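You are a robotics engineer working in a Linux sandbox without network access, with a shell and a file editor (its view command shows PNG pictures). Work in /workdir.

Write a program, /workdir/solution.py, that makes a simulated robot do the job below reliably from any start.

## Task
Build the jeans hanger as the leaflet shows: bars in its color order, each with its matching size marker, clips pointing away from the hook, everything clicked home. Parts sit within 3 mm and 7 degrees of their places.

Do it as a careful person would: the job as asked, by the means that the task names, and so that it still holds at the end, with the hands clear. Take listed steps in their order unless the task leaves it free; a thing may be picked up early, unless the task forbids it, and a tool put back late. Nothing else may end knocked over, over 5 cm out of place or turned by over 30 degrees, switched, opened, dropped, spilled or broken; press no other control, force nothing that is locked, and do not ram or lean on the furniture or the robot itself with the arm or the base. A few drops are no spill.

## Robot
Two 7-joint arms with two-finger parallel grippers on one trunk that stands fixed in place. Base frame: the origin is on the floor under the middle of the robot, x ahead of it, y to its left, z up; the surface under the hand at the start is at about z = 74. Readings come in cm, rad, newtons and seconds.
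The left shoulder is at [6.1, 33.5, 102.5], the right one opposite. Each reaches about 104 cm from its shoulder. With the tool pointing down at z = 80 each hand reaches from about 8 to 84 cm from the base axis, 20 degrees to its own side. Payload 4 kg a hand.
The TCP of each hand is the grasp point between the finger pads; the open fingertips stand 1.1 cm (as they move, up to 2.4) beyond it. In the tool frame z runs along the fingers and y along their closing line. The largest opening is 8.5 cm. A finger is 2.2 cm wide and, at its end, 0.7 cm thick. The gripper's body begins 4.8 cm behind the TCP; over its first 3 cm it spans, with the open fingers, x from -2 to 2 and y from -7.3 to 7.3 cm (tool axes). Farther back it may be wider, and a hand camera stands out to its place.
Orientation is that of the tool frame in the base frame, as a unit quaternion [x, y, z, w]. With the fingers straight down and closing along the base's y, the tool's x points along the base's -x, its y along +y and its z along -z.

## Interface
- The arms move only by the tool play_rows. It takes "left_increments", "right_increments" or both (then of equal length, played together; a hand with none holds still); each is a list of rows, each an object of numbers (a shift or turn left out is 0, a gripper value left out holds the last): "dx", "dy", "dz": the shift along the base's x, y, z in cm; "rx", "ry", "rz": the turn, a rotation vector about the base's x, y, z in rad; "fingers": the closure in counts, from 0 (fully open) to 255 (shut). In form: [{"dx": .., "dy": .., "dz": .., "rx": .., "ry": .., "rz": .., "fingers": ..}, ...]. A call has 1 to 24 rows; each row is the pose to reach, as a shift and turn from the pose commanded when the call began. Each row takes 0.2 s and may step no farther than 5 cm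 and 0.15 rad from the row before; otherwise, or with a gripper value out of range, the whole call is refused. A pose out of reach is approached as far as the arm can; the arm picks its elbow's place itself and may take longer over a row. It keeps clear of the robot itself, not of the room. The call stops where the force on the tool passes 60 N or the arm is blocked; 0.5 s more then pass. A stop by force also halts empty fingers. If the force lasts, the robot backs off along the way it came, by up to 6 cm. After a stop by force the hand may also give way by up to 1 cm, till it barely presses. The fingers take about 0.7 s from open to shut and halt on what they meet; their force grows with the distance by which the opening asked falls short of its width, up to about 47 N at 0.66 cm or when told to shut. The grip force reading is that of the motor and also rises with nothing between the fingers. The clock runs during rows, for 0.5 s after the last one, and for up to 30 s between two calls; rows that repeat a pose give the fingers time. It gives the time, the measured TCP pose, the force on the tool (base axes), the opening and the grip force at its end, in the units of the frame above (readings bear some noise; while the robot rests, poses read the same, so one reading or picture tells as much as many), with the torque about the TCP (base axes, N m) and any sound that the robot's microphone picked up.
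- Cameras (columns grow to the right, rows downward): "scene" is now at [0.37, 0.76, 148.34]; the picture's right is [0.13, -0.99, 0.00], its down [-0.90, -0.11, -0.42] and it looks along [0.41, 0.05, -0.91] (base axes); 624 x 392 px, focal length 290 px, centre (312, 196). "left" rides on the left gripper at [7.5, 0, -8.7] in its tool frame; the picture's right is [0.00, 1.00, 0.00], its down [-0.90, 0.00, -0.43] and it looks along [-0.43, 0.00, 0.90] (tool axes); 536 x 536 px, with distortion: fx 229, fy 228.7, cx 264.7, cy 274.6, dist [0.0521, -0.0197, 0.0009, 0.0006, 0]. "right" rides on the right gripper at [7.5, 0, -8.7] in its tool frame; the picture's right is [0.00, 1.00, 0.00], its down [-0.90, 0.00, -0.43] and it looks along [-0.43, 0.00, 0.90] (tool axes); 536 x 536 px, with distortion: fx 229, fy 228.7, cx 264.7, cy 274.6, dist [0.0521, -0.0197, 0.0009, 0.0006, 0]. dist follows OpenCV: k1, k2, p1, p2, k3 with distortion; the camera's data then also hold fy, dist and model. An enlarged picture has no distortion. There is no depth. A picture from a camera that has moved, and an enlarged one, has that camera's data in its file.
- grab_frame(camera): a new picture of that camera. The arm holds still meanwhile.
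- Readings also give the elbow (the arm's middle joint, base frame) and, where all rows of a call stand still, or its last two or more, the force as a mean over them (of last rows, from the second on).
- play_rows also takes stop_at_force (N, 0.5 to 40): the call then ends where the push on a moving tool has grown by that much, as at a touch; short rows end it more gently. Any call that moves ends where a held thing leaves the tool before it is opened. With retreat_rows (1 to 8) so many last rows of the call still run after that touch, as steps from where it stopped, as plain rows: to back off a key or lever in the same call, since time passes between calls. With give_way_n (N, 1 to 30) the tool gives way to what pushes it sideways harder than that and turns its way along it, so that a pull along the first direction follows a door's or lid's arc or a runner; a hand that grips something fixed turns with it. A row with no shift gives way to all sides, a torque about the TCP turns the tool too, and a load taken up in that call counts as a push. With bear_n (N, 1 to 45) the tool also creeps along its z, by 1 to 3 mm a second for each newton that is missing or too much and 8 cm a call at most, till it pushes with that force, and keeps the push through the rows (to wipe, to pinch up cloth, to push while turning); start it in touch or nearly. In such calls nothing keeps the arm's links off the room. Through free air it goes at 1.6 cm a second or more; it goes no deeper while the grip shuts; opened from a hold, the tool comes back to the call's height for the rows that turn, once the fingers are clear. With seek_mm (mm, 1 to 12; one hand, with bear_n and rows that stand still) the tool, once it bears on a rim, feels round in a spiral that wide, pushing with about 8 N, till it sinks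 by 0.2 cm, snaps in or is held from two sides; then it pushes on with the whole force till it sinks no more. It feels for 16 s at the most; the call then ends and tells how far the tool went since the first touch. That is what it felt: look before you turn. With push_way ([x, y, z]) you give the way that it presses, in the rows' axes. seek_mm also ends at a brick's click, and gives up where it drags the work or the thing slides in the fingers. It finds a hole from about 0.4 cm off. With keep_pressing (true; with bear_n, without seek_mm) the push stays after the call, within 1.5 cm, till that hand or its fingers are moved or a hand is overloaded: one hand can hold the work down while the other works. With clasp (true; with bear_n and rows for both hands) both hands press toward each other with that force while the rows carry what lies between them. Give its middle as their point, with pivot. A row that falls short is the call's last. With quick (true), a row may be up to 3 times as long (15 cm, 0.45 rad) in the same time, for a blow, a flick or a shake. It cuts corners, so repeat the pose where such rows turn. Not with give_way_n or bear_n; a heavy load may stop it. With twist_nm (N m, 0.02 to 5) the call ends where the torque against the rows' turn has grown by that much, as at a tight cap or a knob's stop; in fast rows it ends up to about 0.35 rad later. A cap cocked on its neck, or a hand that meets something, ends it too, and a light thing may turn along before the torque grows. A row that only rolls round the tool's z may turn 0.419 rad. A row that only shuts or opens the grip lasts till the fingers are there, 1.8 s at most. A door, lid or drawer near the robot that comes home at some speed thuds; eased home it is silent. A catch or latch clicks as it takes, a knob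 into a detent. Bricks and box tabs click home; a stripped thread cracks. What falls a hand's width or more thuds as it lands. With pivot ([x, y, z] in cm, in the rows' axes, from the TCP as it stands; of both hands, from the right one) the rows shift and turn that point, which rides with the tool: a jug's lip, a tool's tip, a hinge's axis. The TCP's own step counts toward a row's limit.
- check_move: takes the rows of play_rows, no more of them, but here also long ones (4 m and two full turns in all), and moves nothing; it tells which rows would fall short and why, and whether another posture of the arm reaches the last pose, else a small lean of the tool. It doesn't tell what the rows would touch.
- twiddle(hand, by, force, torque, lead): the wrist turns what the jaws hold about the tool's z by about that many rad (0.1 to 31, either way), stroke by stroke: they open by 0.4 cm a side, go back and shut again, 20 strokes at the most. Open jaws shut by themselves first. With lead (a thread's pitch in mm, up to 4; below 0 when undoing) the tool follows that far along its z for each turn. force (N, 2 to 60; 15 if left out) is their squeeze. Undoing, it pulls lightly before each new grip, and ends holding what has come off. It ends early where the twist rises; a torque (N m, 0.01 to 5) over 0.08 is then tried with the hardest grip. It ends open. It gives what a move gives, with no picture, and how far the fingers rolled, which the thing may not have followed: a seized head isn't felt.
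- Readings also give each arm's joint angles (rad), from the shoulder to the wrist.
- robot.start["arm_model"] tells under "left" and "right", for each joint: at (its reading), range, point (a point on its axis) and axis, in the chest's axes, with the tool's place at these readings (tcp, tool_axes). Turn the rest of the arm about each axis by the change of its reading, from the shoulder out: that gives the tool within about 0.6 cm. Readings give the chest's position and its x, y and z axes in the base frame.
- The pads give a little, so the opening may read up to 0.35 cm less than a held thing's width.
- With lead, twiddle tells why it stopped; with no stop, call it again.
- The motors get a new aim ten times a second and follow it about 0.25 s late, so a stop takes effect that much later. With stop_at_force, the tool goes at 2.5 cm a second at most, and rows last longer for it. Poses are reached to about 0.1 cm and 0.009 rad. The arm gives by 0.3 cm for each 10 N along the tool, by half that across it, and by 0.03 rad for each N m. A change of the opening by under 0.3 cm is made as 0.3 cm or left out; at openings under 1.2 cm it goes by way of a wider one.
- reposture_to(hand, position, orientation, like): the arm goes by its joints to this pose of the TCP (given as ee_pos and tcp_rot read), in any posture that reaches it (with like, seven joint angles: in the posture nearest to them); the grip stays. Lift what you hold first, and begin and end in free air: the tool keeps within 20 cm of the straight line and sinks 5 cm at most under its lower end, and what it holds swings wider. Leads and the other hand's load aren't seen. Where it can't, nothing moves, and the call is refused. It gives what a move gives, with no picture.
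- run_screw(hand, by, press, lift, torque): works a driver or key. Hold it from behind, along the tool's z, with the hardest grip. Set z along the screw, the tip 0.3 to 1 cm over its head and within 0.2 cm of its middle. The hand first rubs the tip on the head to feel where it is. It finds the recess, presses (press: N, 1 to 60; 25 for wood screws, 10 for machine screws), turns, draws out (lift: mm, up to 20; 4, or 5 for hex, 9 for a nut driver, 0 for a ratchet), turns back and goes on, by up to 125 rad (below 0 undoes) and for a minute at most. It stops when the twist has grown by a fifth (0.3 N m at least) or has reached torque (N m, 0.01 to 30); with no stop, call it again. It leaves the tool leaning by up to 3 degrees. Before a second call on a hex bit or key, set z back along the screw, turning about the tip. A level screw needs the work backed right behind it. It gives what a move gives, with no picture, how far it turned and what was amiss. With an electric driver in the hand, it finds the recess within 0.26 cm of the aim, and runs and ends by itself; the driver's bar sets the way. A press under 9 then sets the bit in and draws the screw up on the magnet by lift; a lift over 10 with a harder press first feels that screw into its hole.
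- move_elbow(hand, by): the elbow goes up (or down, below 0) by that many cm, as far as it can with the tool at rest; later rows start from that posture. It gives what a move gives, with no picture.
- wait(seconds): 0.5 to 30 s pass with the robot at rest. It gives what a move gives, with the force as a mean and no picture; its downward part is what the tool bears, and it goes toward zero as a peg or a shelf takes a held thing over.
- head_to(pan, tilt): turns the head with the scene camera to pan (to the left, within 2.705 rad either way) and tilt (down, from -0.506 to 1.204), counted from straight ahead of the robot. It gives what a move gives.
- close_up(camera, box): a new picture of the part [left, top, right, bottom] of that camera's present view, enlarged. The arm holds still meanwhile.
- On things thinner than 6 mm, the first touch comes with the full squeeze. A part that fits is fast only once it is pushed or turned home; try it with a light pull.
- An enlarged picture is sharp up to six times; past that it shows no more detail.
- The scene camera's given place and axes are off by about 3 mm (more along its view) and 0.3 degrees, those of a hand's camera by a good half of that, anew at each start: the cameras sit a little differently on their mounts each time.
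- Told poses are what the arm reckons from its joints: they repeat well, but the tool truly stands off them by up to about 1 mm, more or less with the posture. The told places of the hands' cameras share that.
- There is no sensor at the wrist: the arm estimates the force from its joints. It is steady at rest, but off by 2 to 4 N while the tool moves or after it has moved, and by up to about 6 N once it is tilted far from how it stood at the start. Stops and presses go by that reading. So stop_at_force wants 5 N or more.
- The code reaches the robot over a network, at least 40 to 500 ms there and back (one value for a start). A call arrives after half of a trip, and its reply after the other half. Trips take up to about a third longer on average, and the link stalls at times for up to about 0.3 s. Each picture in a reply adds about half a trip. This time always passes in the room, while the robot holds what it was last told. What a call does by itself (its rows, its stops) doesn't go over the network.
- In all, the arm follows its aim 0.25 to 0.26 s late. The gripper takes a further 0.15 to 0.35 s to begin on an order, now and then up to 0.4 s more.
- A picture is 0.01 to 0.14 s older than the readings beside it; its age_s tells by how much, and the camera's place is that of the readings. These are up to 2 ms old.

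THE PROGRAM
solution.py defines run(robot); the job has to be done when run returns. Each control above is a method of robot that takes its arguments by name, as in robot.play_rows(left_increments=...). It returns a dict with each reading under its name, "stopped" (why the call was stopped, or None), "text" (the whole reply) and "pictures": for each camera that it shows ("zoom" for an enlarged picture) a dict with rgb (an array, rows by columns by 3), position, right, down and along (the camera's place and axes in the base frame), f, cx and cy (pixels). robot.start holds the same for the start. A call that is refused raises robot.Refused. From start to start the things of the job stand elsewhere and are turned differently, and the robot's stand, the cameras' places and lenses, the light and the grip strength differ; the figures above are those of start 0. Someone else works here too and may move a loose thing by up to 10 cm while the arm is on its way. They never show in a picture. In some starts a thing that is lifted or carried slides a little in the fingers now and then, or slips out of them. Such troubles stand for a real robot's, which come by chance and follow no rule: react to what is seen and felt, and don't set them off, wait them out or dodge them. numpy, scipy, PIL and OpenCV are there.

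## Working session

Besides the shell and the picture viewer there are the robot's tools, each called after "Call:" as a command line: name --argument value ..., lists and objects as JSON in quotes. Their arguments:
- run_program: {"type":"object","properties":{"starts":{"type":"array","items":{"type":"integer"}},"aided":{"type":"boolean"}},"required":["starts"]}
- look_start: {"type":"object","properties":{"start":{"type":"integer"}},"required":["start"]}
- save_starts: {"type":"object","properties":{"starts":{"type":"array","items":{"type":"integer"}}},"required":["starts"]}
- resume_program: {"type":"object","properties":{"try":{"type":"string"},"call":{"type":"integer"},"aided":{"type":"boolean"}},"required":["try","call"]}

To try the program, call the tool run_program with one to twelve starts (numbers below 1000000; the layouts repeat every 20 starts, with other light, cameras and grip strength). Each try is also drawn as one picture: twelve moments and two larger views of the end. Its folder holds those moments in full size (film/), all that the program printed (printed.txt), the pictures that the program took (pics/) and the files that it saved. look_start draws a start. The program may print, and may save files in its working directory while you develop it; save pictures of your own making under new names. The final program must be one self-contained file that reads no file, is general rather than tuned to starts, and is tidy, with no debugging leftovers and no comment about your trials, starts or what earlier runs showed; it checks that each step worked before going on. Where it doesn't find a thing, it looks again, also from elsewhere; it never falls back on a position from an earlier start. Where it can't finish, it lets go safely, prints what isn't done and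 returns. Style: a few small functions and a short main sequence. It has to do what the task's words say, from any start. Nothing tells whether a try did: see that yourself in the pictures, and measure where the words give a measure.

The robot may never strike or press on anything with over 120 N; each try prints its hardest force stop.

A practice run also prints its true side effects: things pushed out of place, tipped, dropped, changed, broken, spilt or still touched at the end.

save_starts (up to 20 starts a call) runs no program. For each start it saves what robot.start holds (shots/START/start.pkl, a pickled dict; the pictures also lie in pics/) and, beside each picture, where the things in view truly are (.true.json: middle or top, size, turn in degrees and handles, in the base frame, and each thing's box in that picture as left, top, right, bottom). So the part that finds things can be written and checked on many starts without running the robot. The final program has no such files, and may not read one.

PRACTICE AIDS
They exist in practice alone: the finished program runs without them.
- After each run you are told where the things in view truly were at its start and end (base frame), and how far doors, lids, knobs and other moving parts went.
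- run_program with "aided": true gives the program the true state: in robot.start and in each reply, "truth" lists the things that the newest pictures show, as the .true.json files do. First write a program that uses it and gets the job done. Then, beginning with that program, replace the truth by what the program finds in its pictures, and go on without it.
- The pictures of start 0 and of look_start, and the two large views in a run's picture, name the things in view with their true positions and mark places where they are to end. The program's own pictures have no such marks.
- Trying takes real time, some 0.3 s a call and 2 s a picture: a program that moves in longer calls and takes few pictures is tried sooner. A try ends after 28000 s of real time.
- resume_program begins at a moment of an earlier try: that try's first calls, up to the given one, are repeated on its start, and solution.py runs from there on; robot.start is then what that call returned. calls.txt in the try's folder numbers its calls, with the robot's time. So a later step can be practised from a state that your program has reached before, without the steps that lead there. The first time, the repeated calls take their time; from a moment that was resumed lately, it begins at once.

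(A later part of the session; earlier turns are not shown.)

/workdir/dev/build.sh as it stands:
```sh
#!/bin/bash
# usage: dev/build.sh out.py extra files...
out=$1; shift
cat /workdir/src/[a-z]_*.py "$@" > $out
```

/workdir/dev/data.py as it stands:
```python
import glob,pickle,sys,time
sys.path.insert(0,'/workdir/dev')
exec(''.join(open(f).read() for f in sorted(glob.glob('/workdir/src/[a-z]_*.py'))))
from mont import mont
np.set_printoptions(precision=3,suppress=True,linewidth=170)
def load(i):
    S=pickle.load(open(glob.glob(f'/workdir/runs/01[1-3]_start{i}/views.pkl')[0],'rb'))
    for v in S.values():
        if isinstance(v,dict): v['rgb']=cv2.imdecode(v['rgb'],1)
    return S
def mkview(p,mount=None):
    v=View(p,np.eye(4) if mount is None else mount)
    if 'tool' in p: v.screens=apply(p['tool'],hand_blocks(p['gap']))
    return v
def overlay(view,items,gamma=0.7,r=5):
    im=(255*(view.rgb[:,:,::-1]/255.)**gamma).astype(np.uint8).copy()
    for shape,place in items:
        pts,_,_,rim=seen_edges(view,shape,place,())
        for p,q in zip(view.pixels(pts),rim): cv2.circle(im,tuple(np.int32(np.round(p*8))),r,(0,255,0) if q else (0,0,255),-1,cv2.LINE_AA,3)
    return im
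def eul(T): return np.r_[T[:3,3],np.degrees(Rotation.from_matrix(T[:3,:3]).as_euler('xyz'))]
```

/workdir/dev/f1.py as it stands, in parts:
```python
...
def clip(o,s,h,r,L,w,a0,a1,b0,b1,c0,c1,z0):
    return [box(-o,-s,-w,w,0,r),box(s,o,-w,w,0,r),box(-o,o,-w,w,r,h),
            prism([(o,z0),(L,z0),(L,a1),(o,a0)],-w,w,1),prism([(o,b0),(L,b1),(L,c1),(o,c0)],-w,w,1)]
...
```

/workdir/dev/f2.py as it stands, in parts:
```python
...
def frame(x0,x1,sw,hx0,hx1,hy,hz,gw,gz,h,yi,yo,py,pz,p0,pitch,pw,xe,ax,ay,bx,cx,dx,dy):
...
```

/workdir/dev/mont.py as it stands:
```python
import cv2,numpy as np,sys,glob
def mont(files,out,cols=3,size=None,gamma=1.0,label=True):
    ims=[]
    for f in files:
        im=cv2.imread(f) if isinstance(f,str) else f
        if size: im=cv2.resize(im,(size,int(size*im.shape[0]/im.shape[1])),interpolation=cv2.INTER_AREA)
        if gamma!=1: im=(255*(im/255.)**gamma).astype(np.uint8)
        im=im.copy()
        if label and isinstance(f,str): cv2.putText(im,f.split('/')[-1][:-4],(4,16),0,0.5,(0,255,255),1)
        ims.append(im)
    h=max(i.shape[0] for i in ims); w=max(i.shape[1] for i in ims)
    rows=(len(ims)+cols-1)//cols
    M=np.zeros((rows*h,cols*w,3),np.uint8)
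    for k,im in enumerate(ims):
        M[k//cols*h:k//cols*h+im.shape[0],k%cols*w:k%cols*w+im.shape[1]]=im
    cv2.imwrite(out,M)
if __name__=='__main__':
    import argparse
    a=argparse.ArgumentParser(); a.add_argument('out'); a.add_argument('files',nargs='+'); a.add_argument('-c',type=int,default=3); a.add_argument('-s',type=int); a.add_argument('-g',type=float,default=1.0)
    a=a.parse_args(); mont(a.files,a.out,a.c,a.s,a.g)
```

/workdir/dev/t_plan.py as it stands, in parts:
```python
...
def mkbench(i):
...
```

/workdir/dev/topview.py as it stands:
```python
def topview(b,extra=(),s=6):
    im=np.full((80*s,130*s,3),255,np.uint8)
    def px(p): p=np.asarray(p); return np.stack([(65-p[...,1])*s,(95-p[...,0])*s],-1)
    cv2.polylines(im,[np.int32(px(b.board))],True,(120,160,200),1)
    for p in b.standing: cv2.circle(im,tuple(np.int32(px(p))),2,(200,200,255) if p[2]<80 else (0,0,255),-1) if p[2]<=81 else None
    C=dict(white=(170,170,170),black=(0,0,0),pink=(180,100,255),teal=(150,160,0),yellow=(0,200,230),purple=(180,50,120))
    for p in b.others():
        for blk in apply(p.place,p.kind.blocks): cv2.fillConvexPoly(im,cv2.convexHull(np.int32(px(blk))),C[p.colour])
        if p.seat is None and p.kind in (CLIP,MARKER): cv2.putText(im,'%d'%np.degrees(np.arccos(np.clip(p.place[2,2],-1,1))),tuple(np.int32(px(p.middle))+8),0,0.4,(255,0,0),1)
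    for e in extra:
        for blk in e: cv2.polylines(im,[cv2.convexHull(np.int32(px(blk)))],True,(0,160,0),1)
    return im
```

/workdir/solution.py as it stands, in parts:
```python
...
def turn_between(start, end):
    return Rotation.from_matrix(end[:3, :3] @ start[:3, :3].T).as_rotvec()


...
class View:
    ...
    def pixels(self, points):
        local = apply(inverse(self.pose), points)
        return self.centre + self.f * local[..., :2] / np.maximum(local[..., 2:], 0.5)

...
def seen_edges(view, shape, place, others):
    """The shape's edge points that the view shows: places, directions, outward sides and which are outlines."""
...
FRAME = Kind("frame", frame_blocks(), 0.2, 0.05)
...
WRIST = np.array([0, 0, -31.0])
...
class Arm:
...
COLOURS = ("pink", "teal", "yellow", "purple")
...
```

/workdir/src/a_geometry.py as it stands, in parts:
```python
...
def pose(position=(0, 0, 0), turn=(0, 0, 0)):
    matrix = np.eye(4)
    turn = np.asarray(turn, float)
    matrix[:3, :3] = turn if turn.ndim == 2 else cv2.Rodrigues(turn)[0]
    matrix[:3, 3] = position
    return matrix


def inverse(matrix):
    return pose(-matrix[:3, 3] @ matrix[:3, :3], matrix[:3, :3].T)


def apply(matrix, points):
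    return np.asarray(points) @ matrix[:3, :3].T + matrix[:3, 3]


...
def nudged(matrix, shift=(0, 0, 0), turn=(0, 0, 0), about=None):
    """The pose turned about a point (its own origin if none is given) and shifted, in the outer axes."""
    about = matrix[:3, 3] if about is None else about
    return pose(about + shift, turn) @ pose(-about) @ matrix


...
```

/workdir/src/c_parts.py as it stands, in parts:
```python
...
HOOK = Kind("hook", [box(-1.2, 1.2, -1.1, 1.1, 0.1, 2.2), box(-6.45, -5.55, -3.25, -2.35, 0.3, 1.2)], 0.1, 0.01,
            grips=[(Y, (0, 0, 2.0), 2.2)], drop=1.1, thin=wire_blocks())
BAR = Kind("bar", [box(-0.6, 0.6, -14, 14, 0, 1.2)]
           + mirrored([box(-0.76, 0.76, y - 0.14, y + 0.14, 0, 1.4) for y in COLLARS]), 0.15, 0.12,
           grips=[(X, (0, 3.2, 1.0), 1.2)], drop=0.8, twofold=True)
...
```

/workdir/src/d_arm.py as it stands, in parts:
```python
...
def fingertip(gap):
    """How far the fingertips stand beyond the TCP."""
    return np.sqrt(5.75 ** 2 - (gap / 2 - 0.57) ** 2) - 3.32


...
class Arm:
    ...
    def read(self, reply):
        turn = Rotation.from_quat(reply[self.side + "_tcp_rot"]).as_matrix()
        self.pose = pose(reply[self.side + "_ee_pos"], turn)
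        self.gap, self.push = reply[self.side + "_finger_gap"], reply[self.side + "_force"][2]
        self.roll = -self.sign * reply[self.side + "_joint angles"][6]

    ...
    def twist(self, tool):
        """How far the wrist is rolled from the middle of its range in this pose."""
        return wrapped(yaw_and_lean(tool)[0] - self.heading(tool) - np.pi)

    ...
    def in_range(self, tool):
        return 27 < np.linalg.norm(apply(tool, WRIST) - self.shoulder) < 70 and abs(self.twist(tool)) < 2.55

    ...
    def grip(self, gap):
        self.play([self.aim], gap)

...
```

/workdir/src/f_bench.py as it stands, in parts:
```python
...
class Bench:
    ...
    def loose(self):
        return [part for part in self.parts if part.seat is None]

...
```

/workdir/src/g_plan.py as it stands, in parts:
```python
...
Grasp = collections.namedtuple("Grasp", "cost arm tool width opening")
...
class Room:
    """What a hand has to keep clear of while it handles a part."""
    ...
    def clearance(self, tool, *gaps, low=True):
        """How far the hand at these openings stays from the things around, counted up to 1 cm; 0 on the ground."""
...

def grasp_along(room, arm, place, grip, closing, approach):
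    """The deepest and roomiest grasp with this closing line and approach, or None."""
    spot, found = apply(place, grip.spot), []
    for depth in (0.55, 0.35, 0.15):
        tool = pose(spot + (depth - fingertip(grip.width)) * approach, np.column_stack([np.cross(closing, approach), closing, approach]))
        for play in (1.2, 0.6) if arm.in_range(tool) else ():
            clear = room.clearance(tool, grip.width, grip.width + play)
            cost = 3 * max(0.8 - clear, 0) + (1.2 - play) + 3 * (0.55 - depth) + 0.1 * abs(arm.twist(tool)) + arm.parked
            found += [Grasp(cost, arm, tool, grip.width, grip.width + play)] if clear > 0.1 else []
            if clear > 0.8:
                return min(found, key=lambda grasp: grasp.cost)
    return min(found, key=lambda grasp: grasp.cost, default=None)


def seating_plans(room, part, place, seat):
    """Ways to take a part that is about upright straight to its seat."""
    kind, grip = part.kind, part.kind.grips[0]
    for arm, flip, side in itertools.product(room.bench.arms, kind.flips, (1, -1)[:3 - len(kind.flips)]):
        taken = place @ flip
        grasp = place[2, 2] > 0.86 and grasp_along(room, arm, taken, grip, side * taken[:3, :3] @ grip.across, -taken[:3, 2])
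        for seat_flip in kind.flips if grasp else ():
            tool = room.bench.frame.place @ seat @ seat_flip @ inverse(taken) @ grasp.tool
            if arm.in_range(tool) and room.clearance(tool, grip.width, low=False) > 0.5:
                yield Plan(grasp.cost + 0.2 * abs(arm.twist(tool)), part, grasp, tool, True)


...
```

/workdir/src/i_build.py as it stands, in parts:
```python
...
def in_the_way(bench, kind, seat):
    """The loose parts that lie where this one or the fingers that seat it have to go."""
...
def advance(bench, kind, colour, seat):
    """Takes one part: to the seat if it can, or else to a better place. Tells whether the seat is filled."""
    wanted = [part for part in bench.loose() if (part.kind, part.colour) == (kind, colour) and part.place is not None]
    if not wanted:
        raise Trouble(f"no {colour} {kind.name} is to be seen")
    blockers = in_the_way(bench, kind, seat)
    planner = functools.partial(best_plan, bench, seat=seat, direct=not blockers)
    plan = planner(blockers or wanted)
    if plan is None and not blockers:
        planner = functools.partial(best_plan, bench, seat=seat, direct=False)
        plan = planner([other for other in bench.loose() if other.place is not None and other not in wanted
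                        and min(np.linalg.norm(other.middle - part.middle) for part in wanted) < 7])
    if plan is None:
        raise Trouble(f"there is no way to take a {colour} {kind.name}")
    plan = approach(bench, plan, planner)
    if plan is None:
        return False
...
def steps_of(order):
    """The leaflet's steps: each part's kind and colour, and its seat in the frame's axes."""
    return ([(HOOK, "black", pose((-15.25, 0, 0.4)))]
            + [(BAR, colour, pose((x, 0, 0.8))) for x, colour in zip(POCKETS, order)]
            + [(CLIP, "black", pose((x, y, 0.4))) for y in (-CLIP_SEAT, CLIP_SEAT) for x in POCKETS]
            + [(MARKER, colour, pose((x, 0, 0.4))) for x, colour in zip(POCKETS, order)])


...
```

```bash
cd /workdir; python3 - <<'EOF'
import re
p='src/g_plan.py'; s=open(p).read()
a=s.index('def grasp_along'); b=s.index('def seating_plans')
s=s[:a]+'''def bite(kind, hold, width):
    """How far both pads reach over the faces of a part with this pose in the hand."""
    x, y, z = apply(hold, kind.cloud).T
    return min(fingertip(width) - z[(side * y > width / 2 - 0.2) & (np.abs(x) < 1.2)].min(initial=9) for side in (1, -1))


def grasp_along(room, arm, kind, place, grip, closing, approach):
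    """The deepest and roomiest grasp with this closing line and approach, or None."""
    spot, axes, found = apply(place, grip.spot), np.column_stack([np.cross(closing, approach), closing, approach]), []
    for depth in (0.55, 0.35, 0.15, -0.1, -0.4):
        tool = pose(spot + (depth - fingertip(grip.width)) * approach, axes)
        if not arm.in_range(tool) or bite(kind, inverse(tool) @ place, grip.width) < 0.35:
            break
        for play in (1.2, 0.6):
            clear = room.clearance(tool, grip.width, grip.width + play)
            cost = 3 * max(0.8 - clear, 0) + (1.2 - play) + 3 * (0.55 - depth) + 0.1 * abs(arm.twist(tool)) + arm.parked
            found += [Grasp(cost, arm, tool, grip.width, grip.width + play)] if clear > 0.1 else []
            if clear > 0.8:
                return min(found, key=lambda grasp: grasp.cost)
    return min(found, key=lambda grasp: grasp.cost, default=None)


'''+s[b:]
s=s.replace("grasp_along(room, arm, taken, grip,","grasp_along(room, arm, kind, taken, grip,").replace("grasp_along(room, arm, place, grip,","grasp_along(room, arm, kind, place, grip,")
open(p,'w').write(s)
EOF
export OMP_NUM_THREADS=1; (python3 dev/t_plan.py 0 1 2 3 4 5 6 7 8 9 > /tmp/a.txt 2>&1 &  python3 dev/t_plan.py 10 11 12 13 14 15 16 17 18 19 > /tmp/b.txt 2>&1; wait); cat /tmp/a.txt /tmp/b.txt
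```

```text
0 6s Rh Lb Lb Lb Lb Lc Lc Rc [rc -0>1 -24/58 w5.8 c1.2 @3,-34] Rc [rc 0>1 -24/58 w5.8 c1.4 @8,-29] Rc [rc -0>1 -12/58 w5.8 c2.0 @10,-29] Rc [rc 0>1 -24/58 w5.8 c4.7 @5,-34] Rc [rc -0>0 0/0 w5.8 c1.0 @10,-34] [rc 0>1 -24/58 w5.8 c1.5 @10,-34] Rc Rm [rm 0>1 -24/58 w2.3 c1.3 @-10,-36] Rm Rm(2.7) [rm 1>1 -12/-12 w2.3 c0.0 @-12,-36] Rm
1 5s Lh Lb Lb Lb Lb Rc Rc [rc -0>1 -24/58 w5.8 c1.2 @4,-30] Rc [rc -0>1 -24/58 w5.8 c1.2 @-7,-28] Rc [rc 0>1 -24/58 w5.8 c1.2 @-0,-33] Rc [rc -0>1 -24/58 w5.8 c1.3 @10,-28] Rc [rc -0>1 -24/58 w5.8 c3.1 @4,-33] Rc [rc 0>0 -12/-12 w2.4 c0.8 @10,-33] [rc 0>1 -24/58 w5.8 c1.3 @10,-33] Rc Lm Rm Rm Rm
2 7s Rh Lb Lb Lb Lb Rc Rc Rc [rc 0>1 -24/58 w5.8 c1.4 @-2,-28] Rc [rc -0>1 -24/58 w5.8 c1.2 @-5,-29] Rc [rc -0>0 0/0 w5.8 c0.0 @-0,-33] [rc 0>1 -24/58 w5.8 c1.4 @-0,-33] Rc [rc -0>0 -24/-24 w5.8 c1.5 @10,-29] [rc 0>1 -24/58 w5.8 c1.4 @10,-29] Rc [rc 0>0 0/0 w2.4 c2.0 @10,-33] [rc 0>1 -12/58 w5.8 c0.7 @10,-33] Rc Rm Rm Lm [lm 1>1 0/-12 w2.3 c0.0 @-12,-26] Rm
3 10s Rh Lb Lb Lb Lb Lc [lc 0>1 -12/58 w5.8 c1.3 @-9,32] Lc [lc 0>1 -24/58 w5.8 c1.4 @10,-29] Lc [lc 0>1 -24/58 w5.8 c1.4 @8,-29] Lc [rc -0>1 -24/58 w5.8 c1.6 @8,-29] Rc [rc 0>1 -12/58 w5.8 c3.4 @8,-31] Rc [rc 0>0 0/0 w2.4 c0.2 @10,-34] [rc 0>1 -24/58 w5.8 c1.3 @10,-34] Rc [rc 0>0 -12/-12 w2.4 c0.6 @-10,-34] [rc 0>1 -24/58 w5.8 c1.3 @-10,-34] Lc Lm Lm Rm [rm 1>1 0/0 w2.3 c0.0 @-4,-36] Rm
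4 7s Rh Lb Lb Lb Lb Lc Rc Rc [lc -0>1 -12/58 w5.8 c2.5 @-5,-29] Rc [rc 0>1 -24/58 w5.8 c0.2 @-2,-29] Rc [lc -0>1 -24/58 w5.8 c2.4 @-5,-34] Rc [rc -0>1 -24/58 w5.8 c3.2 @-3,-33] Rc [rc 0>1 -24/58 w5.8 c1.4 @7,-33] Rc Lm Rm(5.8) Lm [lm 1>1 -12/-12 w2.3 c0.2 @-10,-31] Lm
5 8s Rh Lb Lb Lb Lb Rc Rc [rc 0>1 -24/58 w5.8 c1.2 @10,-30] Rc [rc 0>1 -24/58 w5.8 c1.9 @11,-28] Rc [rc -0>1 -24/58 w5.8 c1.3 @-7,-28] Rc [lc 0>1 -24/58 w5.8 c5.2 @-5,-33] Rc [lc -0>1 -24/58 w5.8 c2.4 @1,-29] Rc [rc 0>0 0/0 w2.4 c0.8 @11,-33] [rc 0>1 -24/58 w5.8 c1.3 @11,-33] Rc Lm(2.3) Lm Rm [rm -0>1 -24/58 w2.3 c4.6 @13,-34] Rm
6 7s Rh Lb Lb Lb Lb Rc Rc Rc [rm 1>1 0/0 w2.0 c0.0 @-7,-33] Rc Rc [rc -0>0 0/0 w5.8 c0.6 @10,-29] [rc 0>1 -24/58 w5.8 c1.4 @10,-29] Rc [rc -0>0 -12/-24 w5.8 c2.3 @10,-34] [rc 0>1 -24/58 w5.8 c1.5 @10,-34] Rc [lc -0>-0 0/0 w5.8 c3.0 @-7,32] [rc -0>1 -24/58 w5.8 c2.4 @-0,-29] Rc Rm Rm Rm Rm
7 7s Rh Lb Lb Lb Lb Rc(3.2) [rc 1>1 0/0 w2.0 c0.1 @-7,-33] Rc [rc -0>1 -24/58 w5.8 c0.0 @-7,-29] Rc [rc -0>1 -12/58 w5.8 c0.6 @-5,-29] Rc [rc 0>1 -12/58 w5.8 c1.4 @-10,-29] Rc [rc 0>0 0/0 w5.8 c0.0 @-0,-33] [rc 0>1 -24/58 w5.8 c1.4 @-0,-33] Rc [rc -0>0 0/0 w5.8 c0.0 @7,-33] [rc 0>1 -24/58 w5.8 c1.4 @7,-33] Rc [rc -0>-0 -12/-12 w2.4 c0.8 @10,-33] [rc -0>1 -24/58 w5.8 c1.3 @10,-33] Rc Rm [rm 1>1 0/0 w2.0 c0.1 @-8,-34] Rm Rm Rm
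8 7s Lh Lb Lb Lb Lb Lc Lc Lc [lm 1>1 0/0 w2.0 c0.0 @-8,-28] Rc [rc 1>1 0/0 w5.8 c0.0 @5,-29] Lc [lc 0>1 -24/58 w5.8 c1.4 @-0,-34] Lc [rc 0>0 -12/-12 w5.8 c1.1 @10,-34] [lc 0>1 -24/58 w5.8 c2.4 @10,-34] Rc [rc 0>0 20/20 w5.8 c1.2 @10,-29] [rc 0>1 -12/58 w5.8 c0.6 @10,-29] Rc Lm Lm [lm 0>1 -12/58 w2.3 c0.8 @-12,-28] Lm Lm
Looking again: there is no way to take a black hook.
9 0s FAIL
10 8s Lh Lb Lb Lb Lb Rc Rc Rc [rm 1>1 0/0 w2.3 c0.1 @-0,-33] [rc -0>1 -24/58 w5.8 c1.2 @-7,32] Lc [lc 0>1 -24/58 w5.8 c1.4 @7,32] Lc [rc -0>1 -24/58 w5.8 c2.4 @7,-29] Rc [rc 0>0 -12/-12 w2.4 c1.4 @10,-33] [rc 0>1 -24/58 w5.8 c1.3 @10,-33] Rc [rc -0>0 -11/-12 w2.4 c3.1 @10,-29] [rc 0>1 -24/58 w5.8 c1.3 @10,-29] Rc Rm Rm Rm Rm
11 2s [lh 1>0 -24/48 w2.2 c1.0 @5,-34] [lh 0>0 20/20 w2.2 c0.1 @5,-34] [lh 0>0 20/20 w2.2 c0.0 @5,-34] [lh 0>0 20/20 w2.2 c0.0 @5,-34] [lh 0>0 20/20 w2.2 c0.0 @5,-34] [lh 0>0 20/20 w2.2 c0.0 @5,-34] [lh 0>0 20/20 w2.2 c0.0 @5,-34] [lh 0>0 20/20 w2.2 c0.0 @5,-34] [lh 0>0 20/20 w2.2 c0.0 @5,-34] [lh 0>0 20/20 w2.2 c0.0 @5,-34] FAIL
12 8s Lh Lb Lb Lb Lb Rc [rc -0>1 -24/58 w5.8 c1.2 @-0,-34] Rc [rc -0>1 -24/58 w5.8 c1.3 @8,-29] Rc [lc -0>1 -12/58 w5.8 c1.7 @-10,-33] Lc [rc 0>1 -12/58 w5.8 c3.2 @-7,-34] Rc [rc 0>1 -24/58 w5.8 c4.1 @-3,-29] Rc [rc 0>-0 0/0 w2.4 c0.1 @7,-34] [rc -0>1 -24/58 w5.8 c1.3 @7,-34] Rc [rc -0>0 0/0 w2.4 c0.7 @10,-29] [rc 0>1 -12/58 w5.8 c0.7 @10,-29] Rc Rm Lm Rm Rm
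13 6s Rh Lb Lb Lb Lb Rc Rc [rc 0>1 -24/58 w5.8 c1.4 @5,-34] Rc [lc -0>1 -24/58 w5.8 c2.4 @7,-33] Rc [lc -0>1 -24/58 w5.8 c2.3 @2,-33] Rc [lc -0>1 -12/58 w5.8 c1.7 @-8,-29] Lc [lc -0>1 -24/58 w5.8 c1.4 @7,-29] Rc [rc -0>-0 0/0 w2.4 c0.1 @10,-31] [rc -0>1 -24/58 w5.8 c1.3 @10,-31] Rc [rm 1>1 -24/-12 w2.0 c0.1 @-12,-28] Lm [lm 1>1 0/-12 w2.0 c0.2 @-10,-31] Lm Lm [lm 1>1 20/20 w2.3 c0.0 @-7,-36] Rm
Looking again: there is no way to take a pink bar.
14 0s Rh FAIL
15 6s Rh Lb Lb Lb Lb Rc Rc Rc Rc [rc -0>1 -24/58 w5.8 c1.2 @-5,-34] Rc [rc 0>1 -24/58 w5.8 c1.3 @10,-33] Rc [rc 0>1 -24/48 w5.8 c2.6 @10,-34] Rc [rc 0>-0 0/0 w5.8 c0.2 @10,-29] [rc -0>1 -24/58 w5.8 c1.5 @10,-29] Rc Rm [rm 0>1 -24/58 w2.3 c3.0 @3,-36] Rm Rm Rm
16 7s Lh Lb Lb Lb Lb Rc Rc [rc 0>1 -24/58 w5.8 c1.3 @2,-34] Rc [rc 0>1 -12/58 w5.8 c0.8 @-0,-29] Rc [rc 0>1 -12/58 w5.8 c1.3 @-5,32] Lc [lc 0>1 -24/58 w5.8 c1.3 @-8,32] Lc [rc 0>0 0/0 w5.8 c1.2 @10,-29] [rc 0>1 -24/58 w5.8 c1.4 @10,-29] Rc [rc -0>-0 -12/-12 w2.4 c0.8 @10,-34] [rc -0>1 -24/58 w5.8 c1.4 @10,-34] Rc Lm Rm Rm Rm
17 6s Rh Lb Lb Lb Lb Rc Rc Rc [rm 1>1 0/0 w2.3 c0.1 @-10,-26] Rc [rc 0>1 -24/58 w5.8 c0.0 @-0,-29] Rc [rc 0>1 -24/58 w5.8 c1.5 @10,-29] Rc [lc -0>1 -24/58 w5.8 c3.1 @-3,-29] Rc [rc -0>-0 0/-12 w2.4 c1.6 @10,-33] [rc -0>1 -24/58 w5.8 c1.3 @10,-33] Rc Lm Rm Rm Rm
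18 7s Lh Lb Lb Lb Lb Lc Lc Rc [rc 0>1 -12/58 w5.8 c1.2 @-5,-33] Rc [rc 0>1 -12/58 w5.8 c1.4 @5,-33] Rc [lc -0>1 -24/58 w5.8 c2.3 @-0,-29] Rc [rc -1>0 0/58 w2.0 c0.2 @7,-29] [rc 0>1 -24/58 w2.0 c0.1 @7,-29] Rc [rc -0>0 20/20 w5.8 c2.9 @5,-33] [rc 0>1 -24/58 w5.8 c1.2 @5,-33] Rc Rm Rm Rm Rm
19 8s Rh Lb Lb Lb Lb Lc Lc Rc(2.3) [lc -0>1 -12/58 w5.8 c3.8 @-7,32] Lc [lc -0>1 -12/58 w5.8 c0.7 @10,-29] Lc [lc 0>1 -12/58 w5.8 c0.7 @10,-29] Lc [lc -0>1 -12/58 w5.8 c1.4 @-3,-34] Lc [rc -0>1 -24/58 w5.8 c2.4 @5,-34] Rc Rm Lm Lm [rm 1>1 19/20 w2.3 c1.1 @12,-36] Rm
```

```bash
cd /workdir; cat > /tmp/t3.py <<'EOF'
import sys
L=sys.argv[1:]; sys.argv=sys.argv[:1]
exec(open('/workdir/dev/t_plan.py').read()); exec(open('/workdir/dev/topview.py').read())
ims=[]
for i in map(int,L):
    b=mkbench(i); ims.append(topview(b))
    for p in b.loose():
        if p.kind in (HOOK,BAR): print(i,p.name,eul(p.place))
    for t in load(i)['truth']:
        if 'hook' in t['name']: print(t)
mont(ims,'/tmp/m.png',2)
EOF
rm -f /tmp/m.png; OMP_NUM_THREADS=1 python3 /tmp/t3.py 9 11 14 0
```

```text
9 pink bar [45.017 34.486 74.592  0.     0.    89.93 ]
9 teal bar [45.013 43.48  74.579  0.     0.    89.98 ]
9 yellow bar [45.018 30.029 74.581  0.     0.    89.955]
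9 purple bar [45.055 39.004 74.573 -0.     0.    89.936]
9 black hook [38.646 23.983 74.478  0.    -0.    -3.802]
{'name': 'hanger hook', 'centre': [34.5, 24.1, 75.7], 'size': [10.5, 6.6, 2.2], 'yaw': -4.0, 'tilt': 0, 'foot_top_z': [74.6, 76.8]}
11 pink bar [45.254 44.897 74.596 -0.    -0.    91.517]
11 teal bar [49.983 53.479 74.574  0.     0.    89.97 ]
11 yellow bar [50.018 40.03  74.57  -0.     0.    89.899]
11 purple bar [50.024 49.02  74.575  0.     0.    89.907]
11 black hook [ 52.353  32.78   74.472  -0.      0.    172.138]
{'name': 'hanger hook', 'centre': [56.3, 32.3, 75.7], 'size': [10.5, 6.6, 2.2], 'yaw': 172.0, 'tilt': 0, 'foot_top_z': [74.6, 76.8]}
14 pink bar [37.222 38.078 74.572 -0.     0.    89.522]
14 teal bar [39.934 48.414 74.586  0.     0.    89.889]
14 yellow bar [40.012 35.004 74.565 -0.     0.    89.957]
14 purple bar [39.94  43.94  74.584  0.     0.    89.874]
14 black hook [ 29.628  22.099  74.485  -0.     -0.    -90.703]
{'name': 'hanger hook', 'centre': [29.5, 26.1, 75.7], 'size': [10.5, 6.6, 2.2], 'yaw': -90.0, 'tilt': 0, 'foot_top_z': [74.6, 76.8]}
0 pink bar [44.962 39.498 74.598  0.     0.    89.99 ]
0 teal bar [44.981 48.511 74.578  0.     0.    90.004]
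0 yellow bar [44.936 35.008 74.612  0.     0.    89.984]
0 purple bar [44.983 44.011 74.584  0.     0.    89.941]
0 black hook [ 34.658  22.094  74.477   0.      0.    -90.28 ]
{'name': 'hanger hook', 'centre': [34.5, 26.1, 75.7], 'size': [10.5, 6.6, 2.2], 'yaw': -90.0, 'tilt': 0, 'foot_top_z': [74.6, 76.8]}
```

View /tmp/m.png

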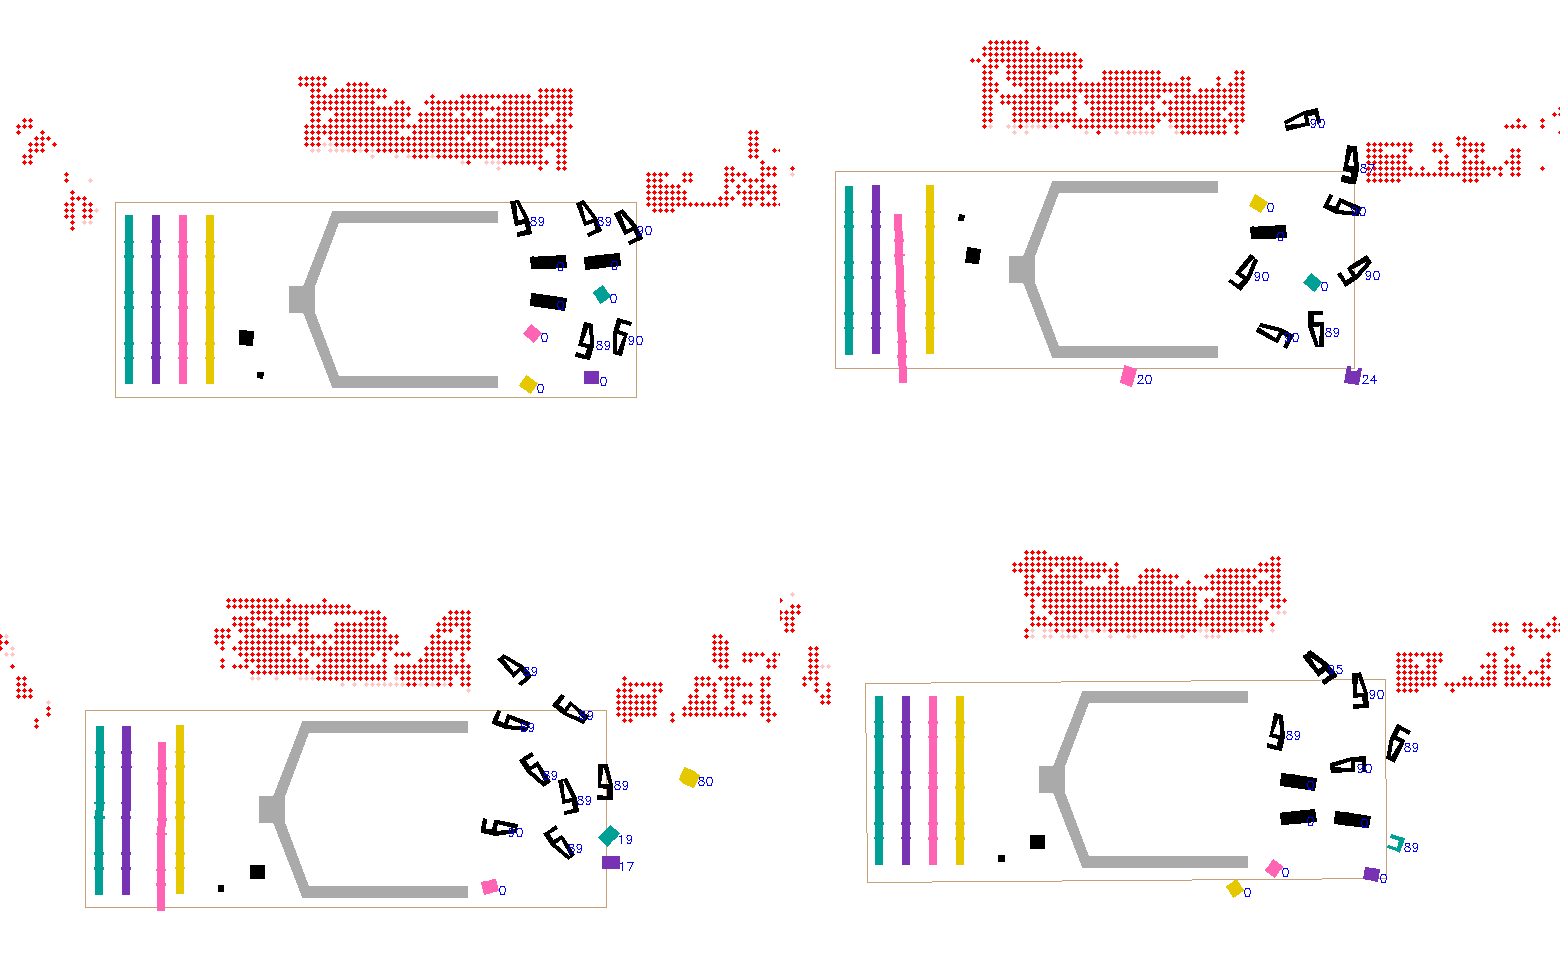

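```bash
cd /workdir; cat > /tmp/t4.py <<'EOF'
import sys
sys.argv=sys.argv[:1]
exec(open('/workdir/dev/t_plan.py').read())
for i,k in ((9,0),(11,0),(14,1)):
    b=mkbench(i); kind,colour,seat=steps_of(COLOURS)[k]; part=[p for p in b.parts if p.kind is kind and p.colour==colour][0]; room=Room(b,part); grip=kind.grips[0]
    for arm, flip, side in itertools.product(room.bench.arms, kind.flips, (1, -1)[:3 - len(kind.flips)]):
        taken = part.place @ flip; cl=side * taken[:3, :3] @ grip.across; ap=-taken[:3,2]
        T=pose(apply(taken,grip.spot)+(0.55-fingertip(grip.width))*ap,np.column_stack([np.cross(cl,ap),cl,ap]))
        g=grasp_along(room, arm, kind, taken, grip, cl, ap)
        print(i,arm.side,side,'r%.0f t%.2f'%(np.linalg.norm(apply(T,WRIST)-arm.shoulder),arm.twist(T)),'bite',bite(kind,inverse(T)@taken,grip.width),[round(room.clearance(nudged(T,h*Z),grip.width,grip.width+.6),2) for h in (0,.2,.4,.65)],g and g.cost)
        for f in kind.flips:
            S=b.frame.place@seat@f@inverse(taken)@T
            print('      seat r%.0f t%.2f'%(np.linalg.norm(apply(S,WRIST)-arm.shoulder),arm.twist(S)),room.clearance(S,grip.width,low=False))
EOF
OMP_NUM_THREADS=1 python3 /tmp/t4.py
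```

```text
9 left 1 r35 t-2.92 bite 0.749999999999996 [1, 1, 1, 1] None
      seat r44 t2.02 1
9 left -1 r35 t0.22 bite 0.749999999999996 [1, 1, 1, 1] 1.0218222853144379
      seat r44 t-1.12 1
9 right 1 r67 t2.03 bite 0.749999999999996 [1, 1, 1, 1] 1.2025782656124204
      seat r63 t0.69 1
9 right -1 r67 t-1.12 bite 0.749999999999996 [1, 1, 1, 1] 1.1115809997465589
      seat r63 t-2.45 1
11 left 1 r47 t-0.12 bite 0.7499999999999933 [1, 1, 1, 1] 1.0121278795883382
      seat r46 t1.77 1
11 left -1 r47 t3.02 bite 0.7499999999999933 [1, 1, 1, 1] None
      seat r46 t-1.37 1
11 right 1 r81 t-1.10 bite 0.7499999999999933 [1, 1, 1, 1] None
      seat r73 t0.65 1
11 right -1 r81 t2.04 bite 0.7499999999999933 [1, 1, 1, 1] None
      seat r73 t-2.49 1
14 left 1 r29 t2.97 bite 0.7499999999999953 [np.float64(0.11), np.float64(0.13), np.float64(0.17), np.float64(0.28)] None
      seat r44 t0.53 1
      seat r38 t-2.52 1
14 left 1 r35 t-0.14 bite 0.7499999999999951 [np.float64(-0.09), np.float64(-0.0), np.float64(0.03), np.float64(0.22)] None
      seat r44 t0.53 1
      seat r38 t-2.52 1
14 right 1 r77 t1.93 bite 0.7499999999999953 [np.float64(0.11), np.float64(0.13), np.float64(0.17), np.float64(0.28)] None
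      seat r59 t-0.88 1
      seat r55 t2.17 1
14 right 1 r79 t-1.13 bite 0.7499999999999951 [np.float64(-0.09), np.float64(-0.0), np.float64(0.03), np.float64(0.22)] None
      seat r59 t-0.88 1
      seat r55 t2.17 1
```

```bash
cd /workdir; cat runs/014_start0/calls.txt | head -8; cat runs/014_start0/printed.txt | head -30; ls runs/014_start0/pics | head; python3 - <<'EOF'
import pickle
st=pickle.load(open('/workdir/shots/0/start.pkl','rb')); print(st.keys()); print(st['text'][:1500])
EOF
```

```text
1 4.5 s play_rows
2 9.3 s play_rows
3 10.9 s play_rows
4 11.1 s check_move
5 11.4 s check_move
6 11.7 s check_move
7 11.9 s check_move
8 12.2 s check_move
['stopped', 'text', 'every row is in reach', 'truth', 'pictures'] every row is in reach
['stopped', 'text', 'right hand would fall short', 'truth', 'pictures'] right hand would fall short: row 4 (row 4: the arm would meet the robot's body; short by 5.5 cm and 0.0 rad; another posture of the arm reaches the last pose)
['stopped', 'text', 'right hand would fall short', 'truth', 'pictures'] right hand would fall short: row 2, 3, 4 (row 2: joint 4 at its end (1 is at the shoulder); short by 2.3 cm and 0.157 rad; no clear posture reaches the last pose from here; it does with the tool turned by [0.0, -0.262, 0.0] rad about the base axes)
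['stopped', 'text', 'right hand would fall short', 'truth', 'pictures'] right hand would fall short: row 2, 3, 4 (row 2: joint 4 at its end (1 is at the shoulder); short by 2.8 cm and 0.209 rad; no clear posture reaches the last pose from here; it does with the tool turned by [0.017, -0.419, -0.314] rad about the base axes)
[32, -15] 0:21 d56 t161 | 30:21 d59 t177 | 60:21 d58 t-166 | 90:21 d53 t-149 | 120:21 d44 t-132 | 150:158 d33 t-114 | 180:248 d21 t-90 | 210:253 d11 t-26 | 240:250 d17 t78 | 270:21 d29 t107 | 300:21 d41 t126 | 330:21 d50 t144
[45, -20] 0:21 d68 t168 | 30:21 d68 t-173 | 60:21 d64 t-155 | 90:21 d57 t-135 | 120:21 d46 t-114 | 150:21 d33 t-88 | 180:251 d21 t-46 | 210:247 d19 t29 | 240:21 d29 t80 | 270:21 d42 t108 | 300:21 d54 t130 | 330:21 d63 t150
[58, -20] 0:252 d80 t170 | 30:250 d80 t-169 | 60:249 d75 t-149 | 90:21 d66 t-127 | 120:21 d54 t-103 | 150:21 d41 t-72 | 180:21 d31 t-27 | 210:21 d31 t30 | 240:21 d41 t73 | 270:21 d55 t104 | 300:21 d67 t128 | 330:249 d76 t150
[45, 35] 0:179 d95 t134 | 30:183 d103 t157 | 60:186 d106 t180 | 90:175 d103 t-157 | 120:172 d95 t-134 | 150:248 d84 t-109 | 180:21 d70 t-79 | 210:21 d58 t-43 | 240:21 d53 t-0 | 270:21 d58 t43 | 300:21 d70 t79 | 330:252 d84 t108
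000_left.json
000_left.png
000_right.json
000_right.png
000_scene.json
000_scene.png
dict_keys(['stopped', 'text', 'clock', 'left_ee_pos', 'left_tcp_rot', 'left_force', 'left_wrist_torque', 'left_finger_gap', 'left_grasp_force', 'left_joint angles', 'left_elbow', 'right_ee_pos', 'right_tcp_rot', 'right_force', 'right_wrist_torque', 'right_finger_gap', 'right_grasp_force', 'right_joint angles', 'right_elbow', 'chest position', 'chest axes', 'head pan, tilt', 'pictures', 'arm_model'])
clock: 0.0
left_ee_pos: [43.63, 14.6, 107.65]
left_tcp_rot: [0.0, 1.0, 0.0, 0.0]
left_force: [0.0, 0.0, 0.0]
left_wrist_torque: [0.0, 0.0, 0.0]
left_finger_gap: 8.53
left_grasp_force: 0.1
left_joint angles: [0.148, 0.288, -0.417, 1.445, 0.117, 1.431, 2.574]
left_elbow: [17.71, 31.89, 142.92]
right_ee_pos: [46.36, -28.27, 106.73]
right_tcp_rot: [-0.001, 1.0, 0.0, 0.001]
right_force: [0.0, 0.0, 0.0]
right_wrist_torque: [0.0, 0.0, 0.0]
right_finger_gap: 8.53
right_grasp_force: 0.0
right_joint angles: [-0.716, 0.576, -1.41, 1.496, 0.569, 1.545, 2.463]
right_elbow: [22.19, -48.5, 138.1]
chest position: [0.02, 0.01, 102.5]
chest axes: [[1.0, 0.0004, 0.0], [-0.0004, 1.0, 0.0], [0.0, 0.0, 1.0]]
head pan, tilt: [0.126, 1.141]
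```

```bash
cd /workdir; python3 - <<'EOF'
exec(open('/workdir/dev/data.py').read())
for t in load(0)['truth']: print(t)
EOF
```

```text
{'name': 'hanger frame', 'centre': [45.1, 4.4, 75.4], 'size': [34.7, 29.4, 1.6], 'yaw': -90.0, 'tilt': 0, 'foot_top_z': [74.6, 76.2]}
{'name': 'hanger hook', 'centre': [34.5, 26.1, 75.7], 'size': [10.5, 6.6, 2.2], 'yaw': -90.0, 'tilt': 0, 'foot_top_z': [74.6, 76.8]}
{'name': 'pink hanger bar', 'centre': [45.1, 39.5, 75.3], 'size': [1.5, 28.0, 1.4], 'yaw': -90.0, 'tilt': 0, 'foot_top_z': [74.6, 76.0]}
{'name': 'teal hanger bar', 'centre': [45.1, 48.5, 75.3], 'size': [1.5, 28.0, 1.4], 'yaw': -90.0, 'tilt': 0, 'foot_top_z': [74.6, 76.0]}
{'name': 'yellow hanger bar', 'centre': [45.1, 35.0, 75.3], 'size': [1.5, 28.0, 1.4], 'yaw': -90.0, 'tilt': 0, 'foot_top_z': [74.6, 76.0]}
{'name': 'purple hanger bar', 'centre': [45.1, 44.0, 75.3], 'size': [1.5, 28.0, 1.4], 'yaw': -90.0, 'tilt': 0, 'foot_top_z': [74.6, 76.0]}
{'name': 'hanger clip', 'centre': [38.8, -21.4, 75.8], 'size': [5.8, 2.0, 2.4], 'yaw': -84.0, 'tilt': 0, 'foot_top_z': [74.6, 77.0]}
{'name': 'hanger clip', 'centre': [44.7, -21.4, 75.8], 'size': [5.8, 2.0, 2.4], 'yaw': -98.0, 'tilt': 0, 'foot_top_z': [74.6, 77.0]}
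{'name': 'hanger clip', 'centre': [53.0, -18.0, 75.6], 'size': [5.8, 2.0, 2.4], 'yaw': -13.0, 'tilt': 90, 'foot_top_z': [74.6, 76.6]}
{'name': 'hanger clip', 'centre': [63.7, -24.9, 75.3], 'size': [5.8, 2.0, 2.4], 'yaw': 38.0, 'tilt': 95, 'foot_top_z': [73.9, 76.7]}
{'name': 'hanger clip', 'centre': [38.4, -30.4, 75.8], 'size': [5.8, 2.0, 2.4], 'yaw': -98.0, 'tilt': 0, 'foot_top_z': [74.6, 77.0]}
{'name': 'hanger clip', 'centre': [47.6, -29.7, 75.6], 'size': [5.8, 2.0, 2.4], 'yaw': 92.0, 'tilt': 90, 'foot_top_z': [74.6, 76.6]}
{'name': 'hanger clip', 'centre': [51.1, -37.6, 75.0], 'size': [5.8, 2.0, 2.4], 'yaw': 153.0, 'tilt': 90, 'foot_top_z': [74.0, 76.0]}
{'name': 'hanger clip', 'centre': [59.9, -31.7, 75.6], 'size': [5.8, 2.0, 2.4], 'yaw': 3.0, 'tilt': 90, 'foot_top_z': [74.6, 76.6]}
{'name': 'pink size marker', 'centre': [30.2, -17.4, 75.7], 'size': [2.3, 2.0, 2.2], 'yaw': -37.0, 'tilt': 0, 'foot_top_z': [74.6, 76.8]}
{'name': 'teal size marker', 'centre': [34.4, -37.6, 75.0], 'size': [2.3, 2.0, 2.2], 'yaw': -18.0, 'tilt': 90, 'foot_top_z': [74.0, 76.0]}
```

```bash
cd /workdir; python3 - <<'EOF'
p='src/i_build.py'; s=open(p).read()
s=s.replace('''    blockers = in_the_way(bench, kind, seat)
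''','''    blockers = in_the_way(bench, kind, seat)
    if len(blockers) == 1 and blockers[0] in wanted:
        wanted, blockers = blockers, []
''')
open(p,'w').write(s)
EOF
cat > dev/debug.py <<'EOF'


# ================================================================ practice only
import pickle, time, traceback
np.set_printoptions(precision=2, suppress=True, linewidth=200)
DBG = dict(truth={}, n=0, calls=0, clock=0)


def eul(T):
    return np.r_[T[:3, 3], np.degrees(Rotation.from_matrix(T[:3, :3]).as_euler('xyz'))]


def say(*a):
    print('[%d %.0fs]' % (DBG['calls'], DBG['clock']), *a, flush=True)


def true_of(part, place):
    c = [t for t in DBG.get('last', []) if part.kind.name in t['name'] and (part.colour in ('black', 'white') or part.colour in t['name'])
         and ('hanger' in t['name'] or 'size' in t['name'])]
    if not c:
        return ''
    mid = apply(place, (part.kind.cloud.min(0) + part.kind.cloud.max(0)) / 2)
    t = min(c, key=lambda t: np.linalg.norm(t['centre'] - mid))
    m = 360 / len(part.kind.flips)
    return 'err %s yaw %.0f tilt %.0f/%s' % (mid - t['centre'], (np.degrees(np.arctan2(place[1, 0], place[0, 0])) - t['yaw'] + m / 2) % m - m / 2,
                                             np.degrees(np.arccos(np.clip(place[2, 2], -1, 1))), t['tilt'])


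def draw(tag, view, items):
    im = (255 * (view.rgb[:, :, ::-1] / 255.) ** 0.7).astype(np.uint8).copy()
    for shape, place in items:
        pts, _, _, rim = seen_edges(view, shape, place, ())
        for p, q in zip(view.pixels(pts), rim):
            cv2.circle(im, tuple(np.int32(np.round(p * 8))), 5, (0, 255, 0) if q else (0, 0, 255), -1, cv2.LINE_AA, 3)
    cv2.imwrite('d%04d_%s.jpg' % (DBG['calls'], tag), im, [1, 80])


def dump(tag, **data):
    def pack(v):
        if isinstance(v, View):
            return dict(rgb=cv2.imencode('.png', v.rgb)[1], told=v.told, mount=v.mount.copy(), f=v.f, centre=v.centre, screens=v.screens)
        return [pack(x) for x in v] if isinstance(v, (list, tuple)) else v
    b = DBG['bench']
    state = dict(frame=b.frame.place, level=b.level, board=b.board, parts=[(p.kind.name, p.colour, p.place, p.seat) for p in b.parts], truth=DBG.get('last'))
    pickle.dump({**state, **{k: pack(v) for k, v in data.items()}}, open('p%04d_%s.pkl' % (DBG['calls'], tag), 'wb'))


def note(tag, *a):
    if tag == 'played':
        arm, reply, options = a
        if reply['stopped'] or 'snap' in reply['text'] or 'thud' in reply['text'] or 'sound' in reply['text'] or 'seek_mm' in options:
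            lines = [l for l in reply['text'].split('\n') if not l.startswith(('left_', 'right_', 'chest', 'head', 'clock'))]
            say('   ', arm.side, options, 'z %.2f f %.0f gap %.2f' % (arm.pose[2, 3], arm.push, arm.gap), ' / '.join(lines)[:260])
    elif tag == 'settled':
        if a[0] > 3:
            say('    settled', *a)
    elif tag == 'frame':
        say('frame %.2f' % a[0], eul(a[1]), true_of(DBG['bench'].frame, a[1]))
    elif tag == 'look':
        part, place, trust, view = a
        say('look', part.name, '%.2f' % trust, eul(place), true_of(part, place))
        draw('look', view, [(part.kind, place)])
        dump('look', view=view, name=part.name, guess=part.place, place=place)
    elif tag == 'take':
        plan = a[0]
        lean = lambda T: round(np.degrees(np.arcsin(T[2, 0])))
        say('TAKE', plan.part.name, plan.grasp.arm.side, 'seat' if plan.seats else 'stage', 'cost %.1f w %.1f o %.1f' % plan.grasp[:1] + ''
            if False else 'cost %.1f w %.1f o %.1f' % (plan.grasp.cost, plan.grasp.width, plan.grasp.opening), lean(plan.grasp.tool), lean(plan.goal),
            plan.grasp.tool[:3, 3], plan.goal[:3, 3])
    elif tag == 'sight':
        part, in_hand, hold, frame, views = a
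        arm = DBG['arm']
        say('  sight held %.2f' % in_hand.share, eul(inverse(arm.pose @ hold) @ in_hand.place), true_of(part, in_hand.place), '| frame %.2f' % frame.share,
            eul(inverse(DBG['bench'].frame.place) @ frame.place))
        for k, view in enumerate(views):
            draw('sight%d' % k, view, [(part.kind, in_hand.place), (FRAME, frame.place)])
        dump('sight', views=views, name=part.name, hold=hold, tool=arm.pose, in_hand=in_hand.place, found=frame.place, gap=arm.gap)
    elif tag == 'bar':
        found, guess, view, in_hand, kind = a
        say('  bar %.2f' % found.share, eul(inverse(guess) @ found.place))
    elif tag in ('touched', 'sought', 'pressed', 'pushed'):
        left, T, goal = a
        say('  ', tag, 'left %.2f' % left, 'off', (T - goal)[:2, 3], 'turn', np.degrees(turn_between(goal, T)), 'f %.0f' % DBG['arm'].push)
    elif tag == 'seated':
        part, clicked, bench, arm = a
        say('SEATED', part.name, clicked)
    elif tag == 'surveyed':
        b = a[0]
        say('surveyed level %.2f' % b.level, 'missing', [p.name for p in b.parts if p.place is None])
        dump('survey', standing=b.standing)
    elif len(a) and isinstance(a[0], str) and a[0] == 'search':
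        if a[3] < 1.25:
            say('search', tag, '%.2f' % a[1], a[2], '%.2f' % a[3])
    else:
        say(tag, *a)


class Spy:
    def __init__(self, robot):
        self._robot, self.start, self.Refused = robot, robot.start, robot.Refused

    def __getattr__(self, name):
        def call(**kw):
            DBG['calls'] += 1
            reply = getattr(self._robot, name)(**kw)
            DBG['clock'] = reply.get('clock', DBG['clock'])
            if reply.get('truth') and reply.get('pictures'):
                DBG['last'] = reply['truth']
            if name == 'check_move' and 'every row' not in reply['text']:
                say('  check_move:', reply['text'][:170])
            return reply
        return call


_run, _Bench, _play = run, Bench, Arm.play


class Bench(_Bench):
    def __init__(self, robot):
        super().__init__(robot)
        DBG['bench'] = self


def _spy_play(self, *a, **k):
    DBG['arm'] = self
    return _play(self, *a, **k)


Arm.play = _spy_play


def run(robot):
    t = time.time()
    try:
        _run(Spy(robot))
    except Exception:
        print(traceback.format_exc())
    say('real %.0f s cpu %.0f' % (time.time() - t, time.process_time()))
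EOF
dev/build.sh solution.py dev/debug.py; python3 -m pyflakes solution.py | head
```

```text
python3.13: No module named pyflakes
```

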